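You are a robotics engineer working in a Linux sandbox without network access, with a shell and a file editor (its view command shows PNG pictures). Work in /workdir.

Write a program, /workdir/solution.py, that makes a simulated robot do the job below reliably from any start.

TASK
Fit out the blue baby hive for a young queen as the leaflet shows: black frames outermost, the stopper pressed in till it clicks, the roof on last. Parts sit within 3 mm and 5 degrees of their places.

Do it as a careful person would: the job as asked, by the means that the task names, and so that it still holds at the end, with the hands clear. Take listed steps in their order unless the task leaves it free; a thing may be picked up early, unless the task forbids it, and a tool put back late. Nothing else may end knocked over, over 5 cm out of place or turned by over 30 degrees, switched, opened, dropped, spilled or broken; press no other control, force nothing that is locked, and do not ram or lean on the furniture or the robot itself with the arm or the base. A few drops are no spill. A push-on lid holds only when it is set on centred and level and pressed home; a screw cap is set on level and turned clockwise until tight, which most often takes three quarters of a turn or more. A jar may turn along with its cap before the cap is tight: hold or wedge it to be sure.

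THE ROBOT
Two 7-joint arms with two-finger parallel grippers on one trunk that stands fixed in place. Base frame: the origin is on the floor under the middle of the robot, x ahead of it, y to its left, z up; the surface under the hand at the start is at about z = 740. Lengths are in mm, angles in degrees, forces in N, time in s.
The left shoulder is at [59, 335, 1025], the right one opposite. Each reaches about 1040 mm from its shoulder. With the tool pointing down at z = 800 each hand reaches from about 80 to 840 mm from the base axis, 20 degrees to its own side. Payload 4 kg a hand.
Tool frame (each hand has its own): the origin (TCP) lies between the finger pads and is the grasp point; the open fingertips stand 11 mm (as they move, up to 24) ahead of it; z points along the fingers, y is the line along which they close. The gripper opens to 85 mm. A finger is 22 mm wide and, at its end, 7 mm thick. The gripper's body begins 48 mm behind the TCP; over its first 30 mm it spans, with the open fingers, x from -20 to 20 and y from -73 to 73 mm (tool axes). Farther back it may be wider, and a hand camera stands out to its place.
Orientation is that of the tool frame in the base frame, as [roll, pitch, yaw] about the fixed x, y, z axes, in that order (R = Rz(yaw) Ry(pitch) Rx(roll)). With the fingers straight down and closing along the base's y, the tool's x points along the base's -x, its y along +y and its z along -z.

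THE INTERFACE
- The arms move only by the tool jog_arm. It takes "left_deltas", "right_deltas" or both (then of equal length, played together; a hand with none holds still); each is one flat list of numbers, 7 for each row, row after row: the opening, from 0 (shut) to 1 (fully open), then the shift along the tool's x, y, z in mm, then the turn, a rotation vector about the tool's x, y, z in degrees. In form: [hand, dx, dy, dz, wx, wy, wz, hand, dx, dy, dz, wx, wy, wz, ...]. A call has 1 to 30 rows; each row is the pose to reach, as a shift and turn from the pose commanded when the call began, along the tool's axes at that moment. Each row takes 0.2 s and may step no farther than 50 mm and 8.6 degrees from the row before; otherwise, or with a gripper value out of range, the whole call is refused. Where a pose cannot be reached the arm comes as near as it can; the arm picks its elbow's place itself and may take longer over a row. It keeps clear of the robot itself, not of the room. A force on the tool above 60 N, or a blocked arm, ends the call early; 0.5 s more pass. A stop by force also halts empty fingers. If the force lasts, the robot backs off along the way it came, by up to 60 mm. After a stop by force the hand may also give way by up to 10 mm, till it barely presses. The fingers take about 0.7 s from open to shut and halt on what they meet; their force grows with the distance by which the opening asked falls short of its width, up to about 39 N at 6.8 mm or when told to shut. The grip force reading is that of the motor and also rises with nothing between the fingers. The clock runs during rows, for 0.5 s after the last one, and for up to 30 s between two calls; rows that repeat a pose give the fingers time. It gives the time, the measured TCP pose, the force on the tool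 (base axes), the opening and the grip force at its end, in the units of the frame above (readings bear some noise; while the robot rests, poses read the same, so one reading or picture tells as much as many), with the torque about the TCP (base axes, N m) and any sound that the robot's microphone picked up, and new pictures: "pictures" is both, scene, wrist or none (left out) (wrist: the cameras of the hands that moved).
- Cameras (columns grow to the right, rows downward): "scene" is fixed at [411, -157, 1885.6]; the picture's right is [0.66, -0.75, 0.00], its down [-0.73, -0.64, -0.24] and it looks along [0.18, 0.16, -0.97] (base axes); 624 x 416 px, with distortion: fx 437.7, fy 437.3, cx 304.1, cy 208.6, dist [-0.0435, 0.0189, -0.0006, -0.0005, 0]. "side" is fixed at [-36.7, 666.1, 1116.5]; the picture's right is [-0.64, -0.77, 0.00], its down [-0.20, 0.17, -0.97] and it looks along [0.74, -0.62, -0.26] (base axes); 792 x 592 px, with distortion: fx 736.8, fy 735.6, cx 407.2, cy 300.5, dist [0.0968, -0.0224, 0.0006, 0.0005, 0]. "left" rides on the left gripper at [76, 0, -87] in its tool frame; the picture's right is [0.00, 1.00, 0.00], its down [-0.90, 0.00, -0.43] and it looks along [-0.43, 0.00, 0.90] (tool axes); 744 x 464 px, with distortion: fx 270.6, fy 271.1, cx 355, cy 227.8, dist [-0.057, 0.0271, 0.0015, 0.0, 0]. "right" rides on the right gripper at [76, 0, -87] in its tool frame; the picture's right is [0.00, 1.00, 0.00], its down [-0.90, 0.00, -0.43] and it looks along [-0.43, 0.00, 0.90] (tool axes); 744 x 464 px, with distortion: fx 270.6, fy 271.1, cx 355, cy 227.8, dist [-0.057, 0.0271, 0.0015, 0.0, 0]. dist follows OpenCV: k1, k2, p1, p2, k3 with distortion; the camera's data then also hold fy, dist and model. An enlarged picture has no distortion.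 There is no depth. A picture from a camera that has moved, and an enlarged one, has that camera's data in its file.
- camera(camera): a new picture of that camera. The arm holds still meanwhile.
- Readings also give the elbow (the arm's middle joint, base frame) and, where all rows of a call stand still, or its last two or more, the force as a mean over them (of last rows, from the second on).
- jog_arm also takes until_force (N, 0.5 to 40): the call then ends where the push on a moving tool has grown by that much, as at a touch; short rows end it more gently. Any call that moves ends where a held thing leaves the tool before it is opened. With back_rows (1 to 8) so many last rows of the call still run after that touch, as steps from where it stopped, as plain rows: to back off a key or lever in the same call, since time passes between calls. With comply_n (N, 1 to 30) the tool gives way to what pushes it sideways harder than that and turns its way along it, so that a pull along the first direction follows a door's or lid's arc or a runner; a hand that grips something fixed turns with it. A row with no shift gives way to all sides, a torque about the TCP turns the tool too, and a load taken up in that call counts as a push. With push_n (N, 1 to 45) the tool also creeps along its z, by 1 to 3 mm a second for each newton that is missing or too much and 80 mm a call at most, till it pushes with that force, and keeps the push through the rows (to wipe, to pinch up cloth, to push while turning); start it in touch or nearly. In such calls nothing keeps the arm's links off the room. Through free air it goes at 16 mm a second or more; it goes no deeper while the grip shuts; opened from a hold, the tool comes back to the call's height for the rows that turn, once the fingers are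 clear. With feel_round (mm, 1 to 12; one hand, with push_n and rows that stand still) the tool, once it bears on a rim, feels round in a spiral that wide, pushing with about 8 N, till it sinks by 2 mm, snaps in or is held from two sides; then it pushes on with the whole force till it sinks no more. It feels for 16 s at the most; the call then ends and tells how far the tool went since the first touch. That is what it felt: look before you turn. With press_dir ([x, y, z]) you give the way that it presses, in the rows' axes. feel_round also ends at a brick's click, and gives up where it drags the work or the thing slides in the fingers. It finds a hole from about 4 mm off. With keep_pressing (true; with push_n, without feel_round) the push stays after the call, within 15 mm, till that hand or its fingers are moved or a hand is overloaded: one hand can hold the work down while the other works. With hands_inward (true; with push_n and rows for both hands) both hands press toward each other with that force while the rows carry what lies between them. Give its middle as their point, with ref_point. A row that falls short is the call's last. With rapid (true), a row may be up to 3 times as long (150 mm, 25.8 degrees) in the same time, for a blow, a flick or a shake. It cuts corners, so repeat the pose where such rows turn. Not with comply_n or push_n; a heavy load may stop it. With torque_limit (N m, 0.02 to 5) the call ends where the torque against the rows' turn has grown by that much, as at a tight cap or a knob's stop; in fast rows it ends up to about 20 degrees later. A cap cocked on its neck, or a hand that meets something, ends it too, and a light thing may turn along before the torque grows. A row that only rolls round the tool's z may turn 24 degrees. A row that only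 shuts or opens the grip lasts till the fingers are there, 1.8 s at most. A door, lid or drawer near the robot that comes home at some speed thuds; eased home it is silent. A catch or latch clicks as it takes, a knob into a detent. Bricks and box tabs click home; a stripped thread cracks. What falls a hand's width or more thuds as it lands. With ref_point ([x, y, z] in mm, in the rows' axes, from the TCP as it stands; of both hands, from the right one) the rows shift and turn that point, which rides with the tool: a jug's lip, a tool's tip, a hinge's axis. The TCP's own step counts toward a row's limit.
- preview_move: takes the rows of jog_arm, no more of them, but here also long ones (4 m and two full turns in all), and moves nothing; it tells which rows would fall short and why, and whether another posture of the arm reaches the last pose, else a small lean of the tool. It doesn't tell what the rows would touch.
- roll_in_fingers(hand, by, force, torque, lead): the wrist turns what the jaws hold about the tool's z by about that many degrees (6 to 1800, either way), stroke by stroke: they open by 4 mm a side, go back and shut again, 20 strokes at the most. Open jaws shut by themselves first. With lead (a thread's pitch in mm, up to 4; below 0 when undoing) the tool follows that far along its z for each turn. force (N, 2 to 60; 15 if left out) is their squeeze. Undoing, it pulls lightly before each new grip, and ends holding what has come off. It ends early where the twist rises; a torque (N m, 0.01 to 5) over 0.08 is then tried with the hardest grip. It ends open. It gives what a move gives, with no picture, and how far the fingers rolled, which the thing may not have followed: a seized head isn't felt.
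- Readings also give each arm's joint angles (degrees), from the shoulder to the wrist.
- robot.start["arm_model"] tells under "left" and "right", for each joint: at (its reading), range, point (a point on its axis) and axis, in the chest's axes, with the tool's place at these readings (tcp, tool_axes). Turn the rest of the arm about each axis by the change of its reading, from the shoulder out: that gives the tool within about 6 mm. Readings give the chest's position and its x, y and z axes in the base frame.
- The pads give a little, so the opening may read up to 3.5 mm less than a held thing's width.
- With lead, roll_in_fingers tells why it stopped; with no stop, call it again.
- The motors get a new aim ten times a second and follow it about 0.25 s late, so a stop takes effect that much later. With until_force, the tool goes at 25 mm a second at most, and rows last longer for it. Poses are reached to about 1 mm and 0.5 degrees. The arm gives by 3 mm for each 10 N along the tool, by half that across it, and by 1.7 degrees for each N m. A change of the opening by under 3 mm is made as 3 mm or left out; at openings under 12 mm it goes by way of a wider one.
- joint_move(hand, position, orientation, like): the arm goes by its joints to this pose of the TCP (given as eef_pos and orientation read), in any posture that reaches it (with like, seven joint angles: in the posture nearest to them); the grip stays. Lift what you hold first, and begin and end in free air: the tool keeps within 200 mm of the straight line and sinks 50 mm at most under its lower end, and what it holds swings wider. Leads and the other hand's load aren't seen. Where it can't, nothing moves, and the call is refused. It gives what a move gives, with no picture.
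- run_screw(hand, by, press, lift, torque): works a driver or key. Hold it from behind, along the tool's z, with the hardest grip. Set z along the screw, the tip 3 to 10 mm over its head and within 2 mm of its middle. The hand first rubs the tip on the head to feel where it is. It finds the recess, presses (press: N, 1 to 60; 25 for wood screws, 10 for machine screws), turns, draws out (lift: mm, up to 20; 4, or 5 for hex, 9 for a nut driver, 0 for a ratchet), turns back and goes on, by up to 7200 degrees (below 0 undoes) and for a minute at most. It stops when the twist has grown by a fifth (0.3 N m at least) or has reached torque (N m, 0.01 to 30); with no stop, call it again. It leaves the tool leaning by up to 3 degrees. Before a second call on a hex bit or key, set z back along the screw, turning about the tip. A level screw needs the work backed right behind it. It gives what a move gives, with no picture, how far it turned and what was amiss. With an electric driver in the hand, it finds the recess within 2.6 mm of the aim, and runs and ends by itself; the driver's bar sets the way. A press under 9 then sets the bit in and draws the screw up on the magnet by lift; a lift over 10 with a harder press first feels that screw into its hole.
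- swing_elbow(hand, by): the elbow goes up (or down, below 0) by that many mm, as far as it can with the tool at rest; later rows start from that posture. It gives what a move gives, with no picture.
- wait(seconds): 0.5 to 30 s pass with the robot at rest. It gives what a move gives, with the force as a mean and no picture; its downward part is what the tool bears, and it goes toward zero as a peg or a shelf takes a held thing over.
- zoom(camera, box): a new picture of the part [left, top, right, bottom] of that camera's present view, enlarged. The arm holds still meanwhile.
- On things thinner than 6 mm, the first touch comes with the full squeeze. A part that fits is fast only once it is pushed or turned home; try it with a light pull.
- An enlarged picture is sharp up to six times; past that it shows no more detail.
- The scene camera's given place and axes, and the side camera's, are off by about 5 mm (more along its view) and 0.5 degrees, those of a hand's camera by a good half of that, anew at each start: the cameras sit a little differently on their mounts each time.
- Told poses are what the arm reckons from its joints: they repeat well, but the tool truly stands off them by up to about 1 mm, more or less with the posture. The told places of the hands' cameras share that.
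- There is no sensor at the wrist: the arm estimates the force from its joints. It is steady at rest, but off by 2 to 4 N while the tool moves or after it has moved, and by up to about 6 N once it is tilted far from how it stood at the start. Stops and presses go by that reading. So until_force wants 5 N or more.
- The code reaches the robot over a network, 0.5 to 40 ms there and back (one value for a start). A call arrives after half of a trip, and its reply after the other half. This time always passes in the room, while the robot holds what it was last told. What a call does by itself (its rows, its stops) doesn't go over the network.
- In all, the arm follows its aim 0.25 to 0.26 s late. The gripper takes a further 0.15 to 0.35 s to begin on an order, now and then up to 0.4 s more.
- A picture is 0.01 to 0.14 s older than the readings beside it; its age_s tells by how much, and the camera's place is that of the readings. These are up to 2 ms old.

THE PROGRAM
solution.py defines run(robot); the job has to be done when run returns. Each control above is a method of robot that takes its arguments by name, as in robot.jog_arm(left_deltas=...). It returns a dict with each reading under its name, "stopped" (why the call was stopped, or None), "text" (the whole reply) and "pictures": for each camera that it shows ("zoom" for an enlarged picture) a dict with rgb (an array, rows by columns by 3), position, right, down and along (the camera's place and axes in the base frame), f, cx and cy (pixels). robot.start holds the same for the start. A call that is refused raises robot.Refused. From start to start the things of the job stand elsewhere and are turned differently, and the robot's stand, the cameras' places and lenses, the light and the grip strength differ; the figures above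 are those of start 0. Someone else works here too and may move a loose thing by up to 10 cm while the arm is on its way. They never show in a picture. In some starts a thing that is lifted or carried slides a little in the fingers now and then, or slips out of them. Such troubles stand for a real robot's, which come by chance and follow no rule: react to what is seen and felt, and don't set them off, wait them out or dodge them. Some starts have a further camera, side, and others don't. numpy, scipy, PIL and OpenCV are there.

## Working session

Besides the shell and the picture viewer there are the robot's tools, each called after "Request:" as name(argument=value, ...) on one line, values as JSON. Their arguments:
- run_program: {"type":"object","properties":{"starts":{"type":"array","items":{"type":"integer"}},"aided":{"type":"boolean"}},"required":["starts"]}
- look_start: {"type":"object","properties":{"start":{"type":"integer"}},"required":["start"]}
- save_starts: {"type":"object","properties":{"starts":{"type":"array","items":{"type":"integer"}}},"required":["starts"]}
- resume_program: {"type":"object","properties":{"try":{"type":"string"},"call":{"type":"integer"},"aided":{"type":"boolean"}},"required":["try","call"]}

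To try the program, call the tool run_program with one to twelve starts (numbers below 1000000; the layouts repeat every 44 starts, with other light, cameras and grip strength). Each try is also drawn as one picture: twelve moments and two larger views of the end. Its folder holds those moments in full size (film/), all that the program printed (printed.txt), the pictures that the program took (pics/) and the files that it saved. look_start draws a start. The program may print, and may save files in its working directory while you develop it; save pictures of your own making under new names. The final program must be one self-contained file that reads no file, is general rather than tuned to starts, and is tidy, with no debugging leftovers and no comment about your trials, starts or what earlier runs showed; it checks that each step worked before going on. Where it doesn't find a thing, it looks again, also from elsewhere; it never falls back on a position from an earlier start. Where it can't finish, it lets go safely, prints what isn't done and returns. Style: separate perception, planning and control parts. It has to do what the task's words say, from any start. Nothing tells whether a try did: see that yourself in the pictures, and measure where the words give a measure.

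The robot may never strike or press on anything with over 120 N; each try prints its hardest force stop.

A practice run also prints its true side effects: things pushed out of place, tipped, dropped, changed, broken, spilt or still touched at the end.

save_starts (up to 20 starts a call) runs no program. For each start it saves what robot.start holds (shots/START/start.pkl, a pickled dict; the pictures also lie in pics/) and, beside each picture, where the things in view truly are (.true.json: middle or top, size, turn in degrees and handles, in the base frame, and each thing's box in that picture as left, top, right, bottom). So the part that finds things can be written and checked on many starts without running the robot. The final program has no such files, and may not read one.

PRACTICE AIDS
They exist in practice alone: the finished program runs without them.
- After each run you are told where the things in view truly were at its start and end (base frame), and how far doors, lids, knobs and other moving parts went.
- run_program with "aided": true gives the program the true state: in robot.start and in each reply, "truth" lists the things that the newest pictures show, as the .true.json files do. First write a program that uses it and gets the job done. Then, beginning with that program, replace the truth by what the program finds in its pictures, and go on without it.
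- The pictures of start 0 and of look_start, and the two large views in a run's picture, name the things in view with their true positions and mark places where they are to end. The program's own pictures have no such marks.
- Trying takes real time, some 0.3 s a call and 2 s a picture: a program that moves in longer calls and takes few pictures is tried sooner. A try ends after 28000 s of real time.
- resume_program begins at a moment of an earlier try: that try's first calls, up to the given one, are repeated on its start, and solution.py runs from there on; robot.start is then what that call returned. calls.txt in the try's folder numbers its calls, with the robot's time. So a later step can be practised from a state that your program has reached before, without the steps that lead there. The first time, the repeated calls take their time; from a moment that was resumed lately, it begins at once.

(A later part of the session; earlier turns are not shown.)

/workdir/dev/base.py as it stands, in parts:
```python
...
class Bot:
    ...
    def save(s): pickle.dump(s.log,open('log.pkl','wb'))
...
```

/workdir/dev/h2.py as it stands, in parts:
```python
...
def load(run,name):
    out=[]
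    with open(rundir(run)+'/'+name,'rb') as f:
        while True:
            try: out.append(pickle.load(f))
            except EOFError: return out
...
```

```bash
cd /workdir && grep -nE "open\(|pickle|truth|import |time\.sleep|TODO|debug|trial run|start [0-9]" solution.py | head -30; grep -n "#" solution.py | grep -v "# ---\|# ===" | head -40; python3 -m py_compile solution.py && echo compiled; for s in 32 34 35 36 37 39 40 41 42 43; do cmp solution.py runs/048_start$s/solution.py; done; sed -n 1,30p solution.py
```

```text
6:from collections import defaultdict
7:from dataclasses import astuple, dataclass, replace
8:from functools import lru_cache
9:from itertools import count as count_up, islice, product
10:from operator import itemgetter
12:import cv2
13:import numpy as np
14:from scipy.ndimage import gaussian_filter
15:from scipy.optimize import least_squares
16:from scipy.spatial import ConvexHull, cKDTree
17:from scipy.spatial.transform import Rotation
20:# Geometry (mm and degrees; poses are 4 x 4 matrices)
92:# Shapes: unions of convex solids
234:# The kit and the gripper. Each part's origin is the middle of its foot;
235:# the hive's x runs to the right along its front wall, its y to the back.
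458:# Perception
461:# Ranges of log(red / green), log(blue / green) and brightness.
477:# How far a pose may be off, along and about the thing's x, y and z.
1264:# Planning
1903:# Control
2154:# The job
compiled
"""Fits out the baby hive in the order of its leaflet.

Every part is found and measured by fitting its shape to the pictures of the
hand cameras. One hand works while the other watches from the side.
"""
from collections import defaultdict
from dataclasses import astuple, dataclass, replace
from functools import lru_cache
from itertools import count as count_up, islice, product
from operator import itemgetter

import cv2
import numpy as np
from scipy.ndimage import gaussian_filter
from scipy.optimize import least_squares
from scipy.spatial import ConvexHull, cKDTree
from scipy.spatial.transform import Rotation

# ======================================================================
# Geometry (mm and degrees; poses are 4 x 4 matrices)
# ======================================================================

UP = np.array([0.0, 0.0, 1.0])
RIGHT_TURNS = Rotation.create_group("O").as_matrix()


def pose(rotation=None, position=(0.0, 0.0, 0.0)):
    matrix = np.eye(4)
    if rotation is not None:
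        matrix[:3, :3] = rotation
```

```bash
cd /workdir && awk '$2<=165' runs/048_start42/calls.txt | tr '\n' ';'; echo; echo; awk '$2<=150' runs/048_start37/calls.txt | tr '\n' ';'; python3 - <<'EOF'
from PIL import Image, ImageDraw
import json
d='runs/048_start42/'
ims=[]
for f in ('film/02_100s.png','film/03_164s.png','film/04_205s.png'):
    im=Image.open(d+f).convert('RGB').resize((480,320)); ImageDraw.Draw(im).text((4,300),f,fill='yellow'); ims.append(im)
for n in ('025','029','032','039','042','046','049','053','056'):
    im=Image.open(d+f'pics/{n}_zoom.png').convert('RGB').resize((480,320)); j=json.load(open(d+f'pics/{n}_zoom.json'))
    ImageDraw.Draw(im).text((4,4),n+' '+str([round(x) for x in j['position']]),fill='yellow'); ims.append(im)
M=Image.new('RGB',(1440,1280))
for i,im in enumerate(ims): M.paste(im,(i%3*480,i//3*320))
M.save('/tmp/hive42.png')
EOF
```

```text
1 10.7 s joint_move;2 20.9 s joint_move;3 24.9 s jog_arm;4 25.8 s jog_arm;5 25.8 s zoom;6 27.9 s jog_arm;7 28.8 s jog_arm;8 28.8 s zoom;9 40.2 s jog_arm;10 41.1 s jog_arm;11 41.1 s zoom;12 44.2 s jog_arm;13 45.1 s jog_arm;14 45.1 s zoom;15 48.5 s jog_arm;16 49.4 s jog_arm;17 49.4 s zoom;18 52.3 s jog_arm;19 53.2 s jog_arm;20 53.2 s zoom;21 57.3 s jog_arm;22 58.2 s jog_arm;23 58.2 s zoom;24 60.4 s jog_arm;25 61.3 s jog_arm;26 61.3 s zoom;27 78.2 s jog_arm;28 79.1 s jog_arm;29 83.0 s jog_arm;30 83.9 s jog_arm;31 83.9 s zoom;32 87.0 s jog_arm;33 87.9 s jog_arm;34 87.9 s zoom;35 91.3 s jog_arm;36 92.2 s jog_arm;37 92.2 s zoom;38 94.9 s jog_arm;39 95.8 s jog_arm;40 95.8 s zoom;41 99.9 s jog_arm;42 100.8 s jog_arm;43 100.8 s zoom;44 103.0 s jog_arm;45 103.8 s jog_arm;46 103.9 s zoom;47 129.4 s jog_arm;48 130.3 s jog_arm;49 135.1 s jog_arm;50 136.0 s jog_arm;51 136.0 s zoom;52 138.5 s jog_arm;53 139.4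 s jog_arm;54 139.4 s zoom;55 141.6 s jog_arm;56 142.5 s jog_arm;57 142.5 s zoom;58 154.0 s jog_arm;59 154.9 s jog_arm;60 159.2 s jog_arm;61 160.1 s jog_arm;62 160.1 s zoom;63 160.2 s zoom;64 163.7 s jog_arm;65 164.6 s jog_arm;66 164.6 s zoom;

1 7.0 s joint_move;2 17.0 s joint_move;3 21.0 s jog_arm;4 21.9 s jog_arm;5 21.9 s zoom;6 24.0 s jog_arm;7 25.0 s jog_arm;8 25.0 s zoom;9 36.7 s jog_arm;10 37.6 s jog_arm;11 37.6 s zoom;12 40.7 s jog_arm;13 41.6 s jog_arm;14 41.6 s zoom;15 45.0 s jog_arm;16 45.9 s jog_arm;17 45.9 s zoom;18 48.6 s jog_arm;19 49.5 s jog_arm;20 49.5 s zoom;21 53.9 s jog_arm;22 54.8 s jog_arm;23 54.8 s zoom;24 56.9 s jog_arm;25 57.9 s jog_arm;26 57.9 s zoom;27 75.0 s jog_arm;28 75.9 s jog_arm;29 79.6 s jog_arm;30 80.5 s jog_arm;31 80.5 s zoom;32 83.7 s jog_arm;33 84.6 s jog_arm;34 84.6 s zoom;35 87.9 s jog_arm;36 88.9 s jog_arm;37 88.9 s zoom;38 91.6 s jog_arm;39 92.5 s jog_arm;40 92.5 s zoom;41 96.6 s jog_arm;42 97.5 s jog_arm;43 97.5 s zoom;44 99.7 s jog_arm;45 100.6 s jog_arm;46 100.6 s zoom;47 125.6 s jog_arm;48 126.5 s jog_arm;49 129.6 s jog_arm;50 130.6 s jog_arm;51 130.6 s zoom;52 130.6 s zoom;53 134.3 s jog_arm;54 135.2 s jog_arm;55 135.2 s zoom;56 137.0 s jog_arm;57 137.9 s jog_arm;58 137.9 s zoom;59 139.8 s jog_arm;60 142.3 s jog_arm;61 144.0 s jog_arm;62 145.9 s jog_arm;
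```

View /tmp/hive42.png

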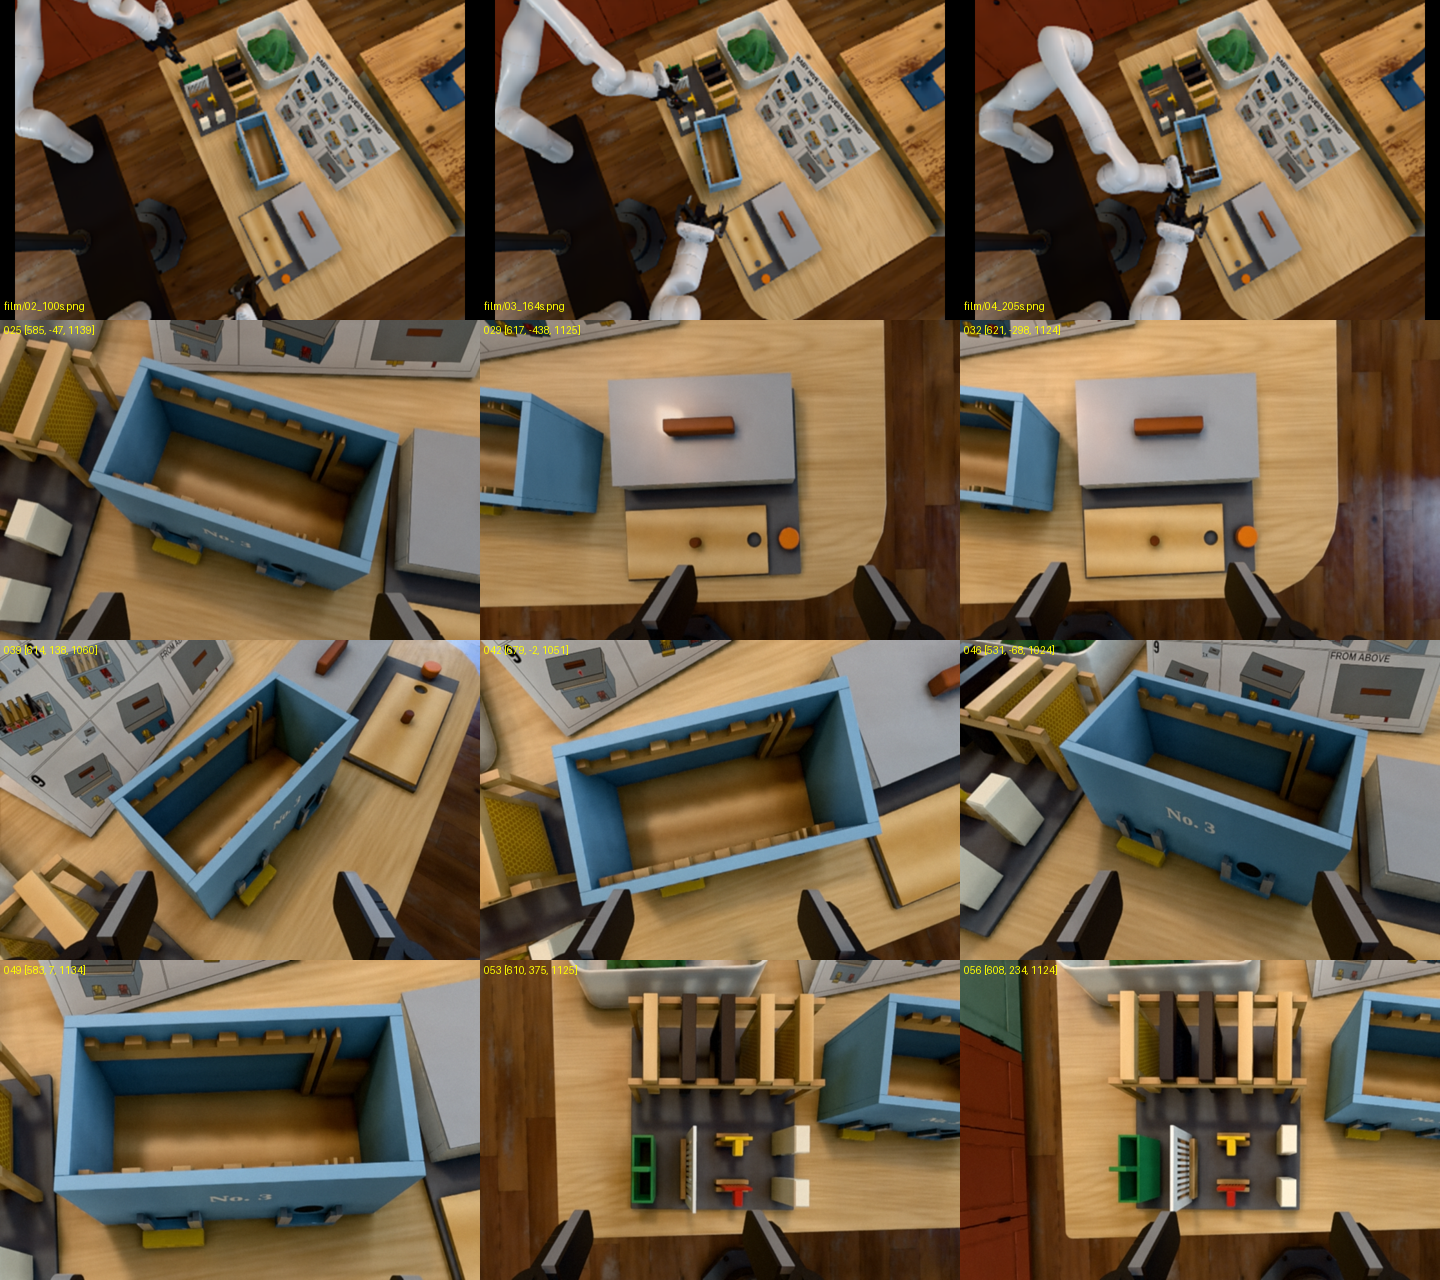

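```bash
cd /workdir && python3 - <<'EOF'
from PIL import Image, ImageDraw
import json
d='runs/048_start42/'
ims=[]
for n in ('056','062','066','069','075','076'):
    im=Image.open(d+f'pics/{n}_zoom.png').convert('RGB').resize((480,320)); j=json.load(open(d+f'pics/{n}_zoom.json'))
    ImageDraw.Draw(im).text((4,4),n+' '+str([round(x) for x in j['position']]),fill='yellow'); ims.append(im); print(n,[round(x) for x in j['position']])
M=Image.new('RGB',(1440,640))
for i,im in enumerate(ims): M.paste(im,(i%3*480,i//3*320))
M.save('/tmp/hive42b.png')
EOF
```

```text
056 [608, 234, 1124]
062 [715, -60, 1018]
066 [670, -101, 1125]
069 [639, 36, 1124]
075 [580, 26, 1067]
076 [492, -180, 1143]
```

View /tmp/hive42b.png

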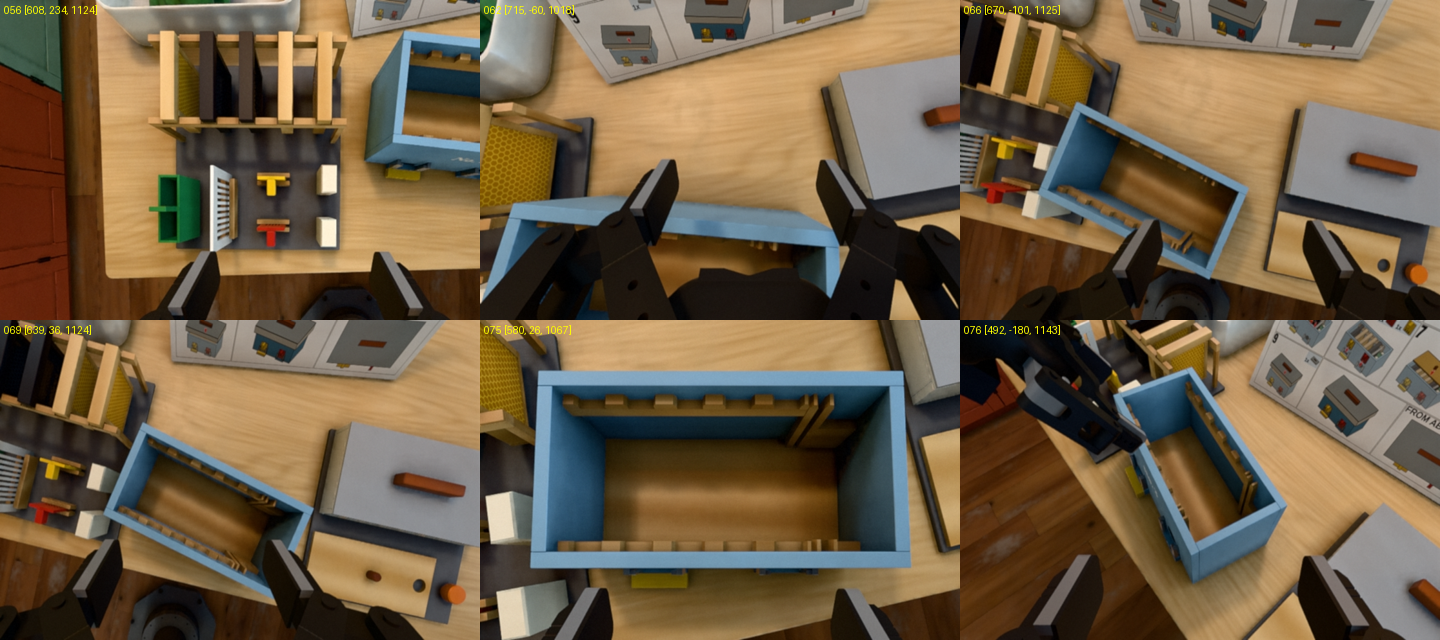

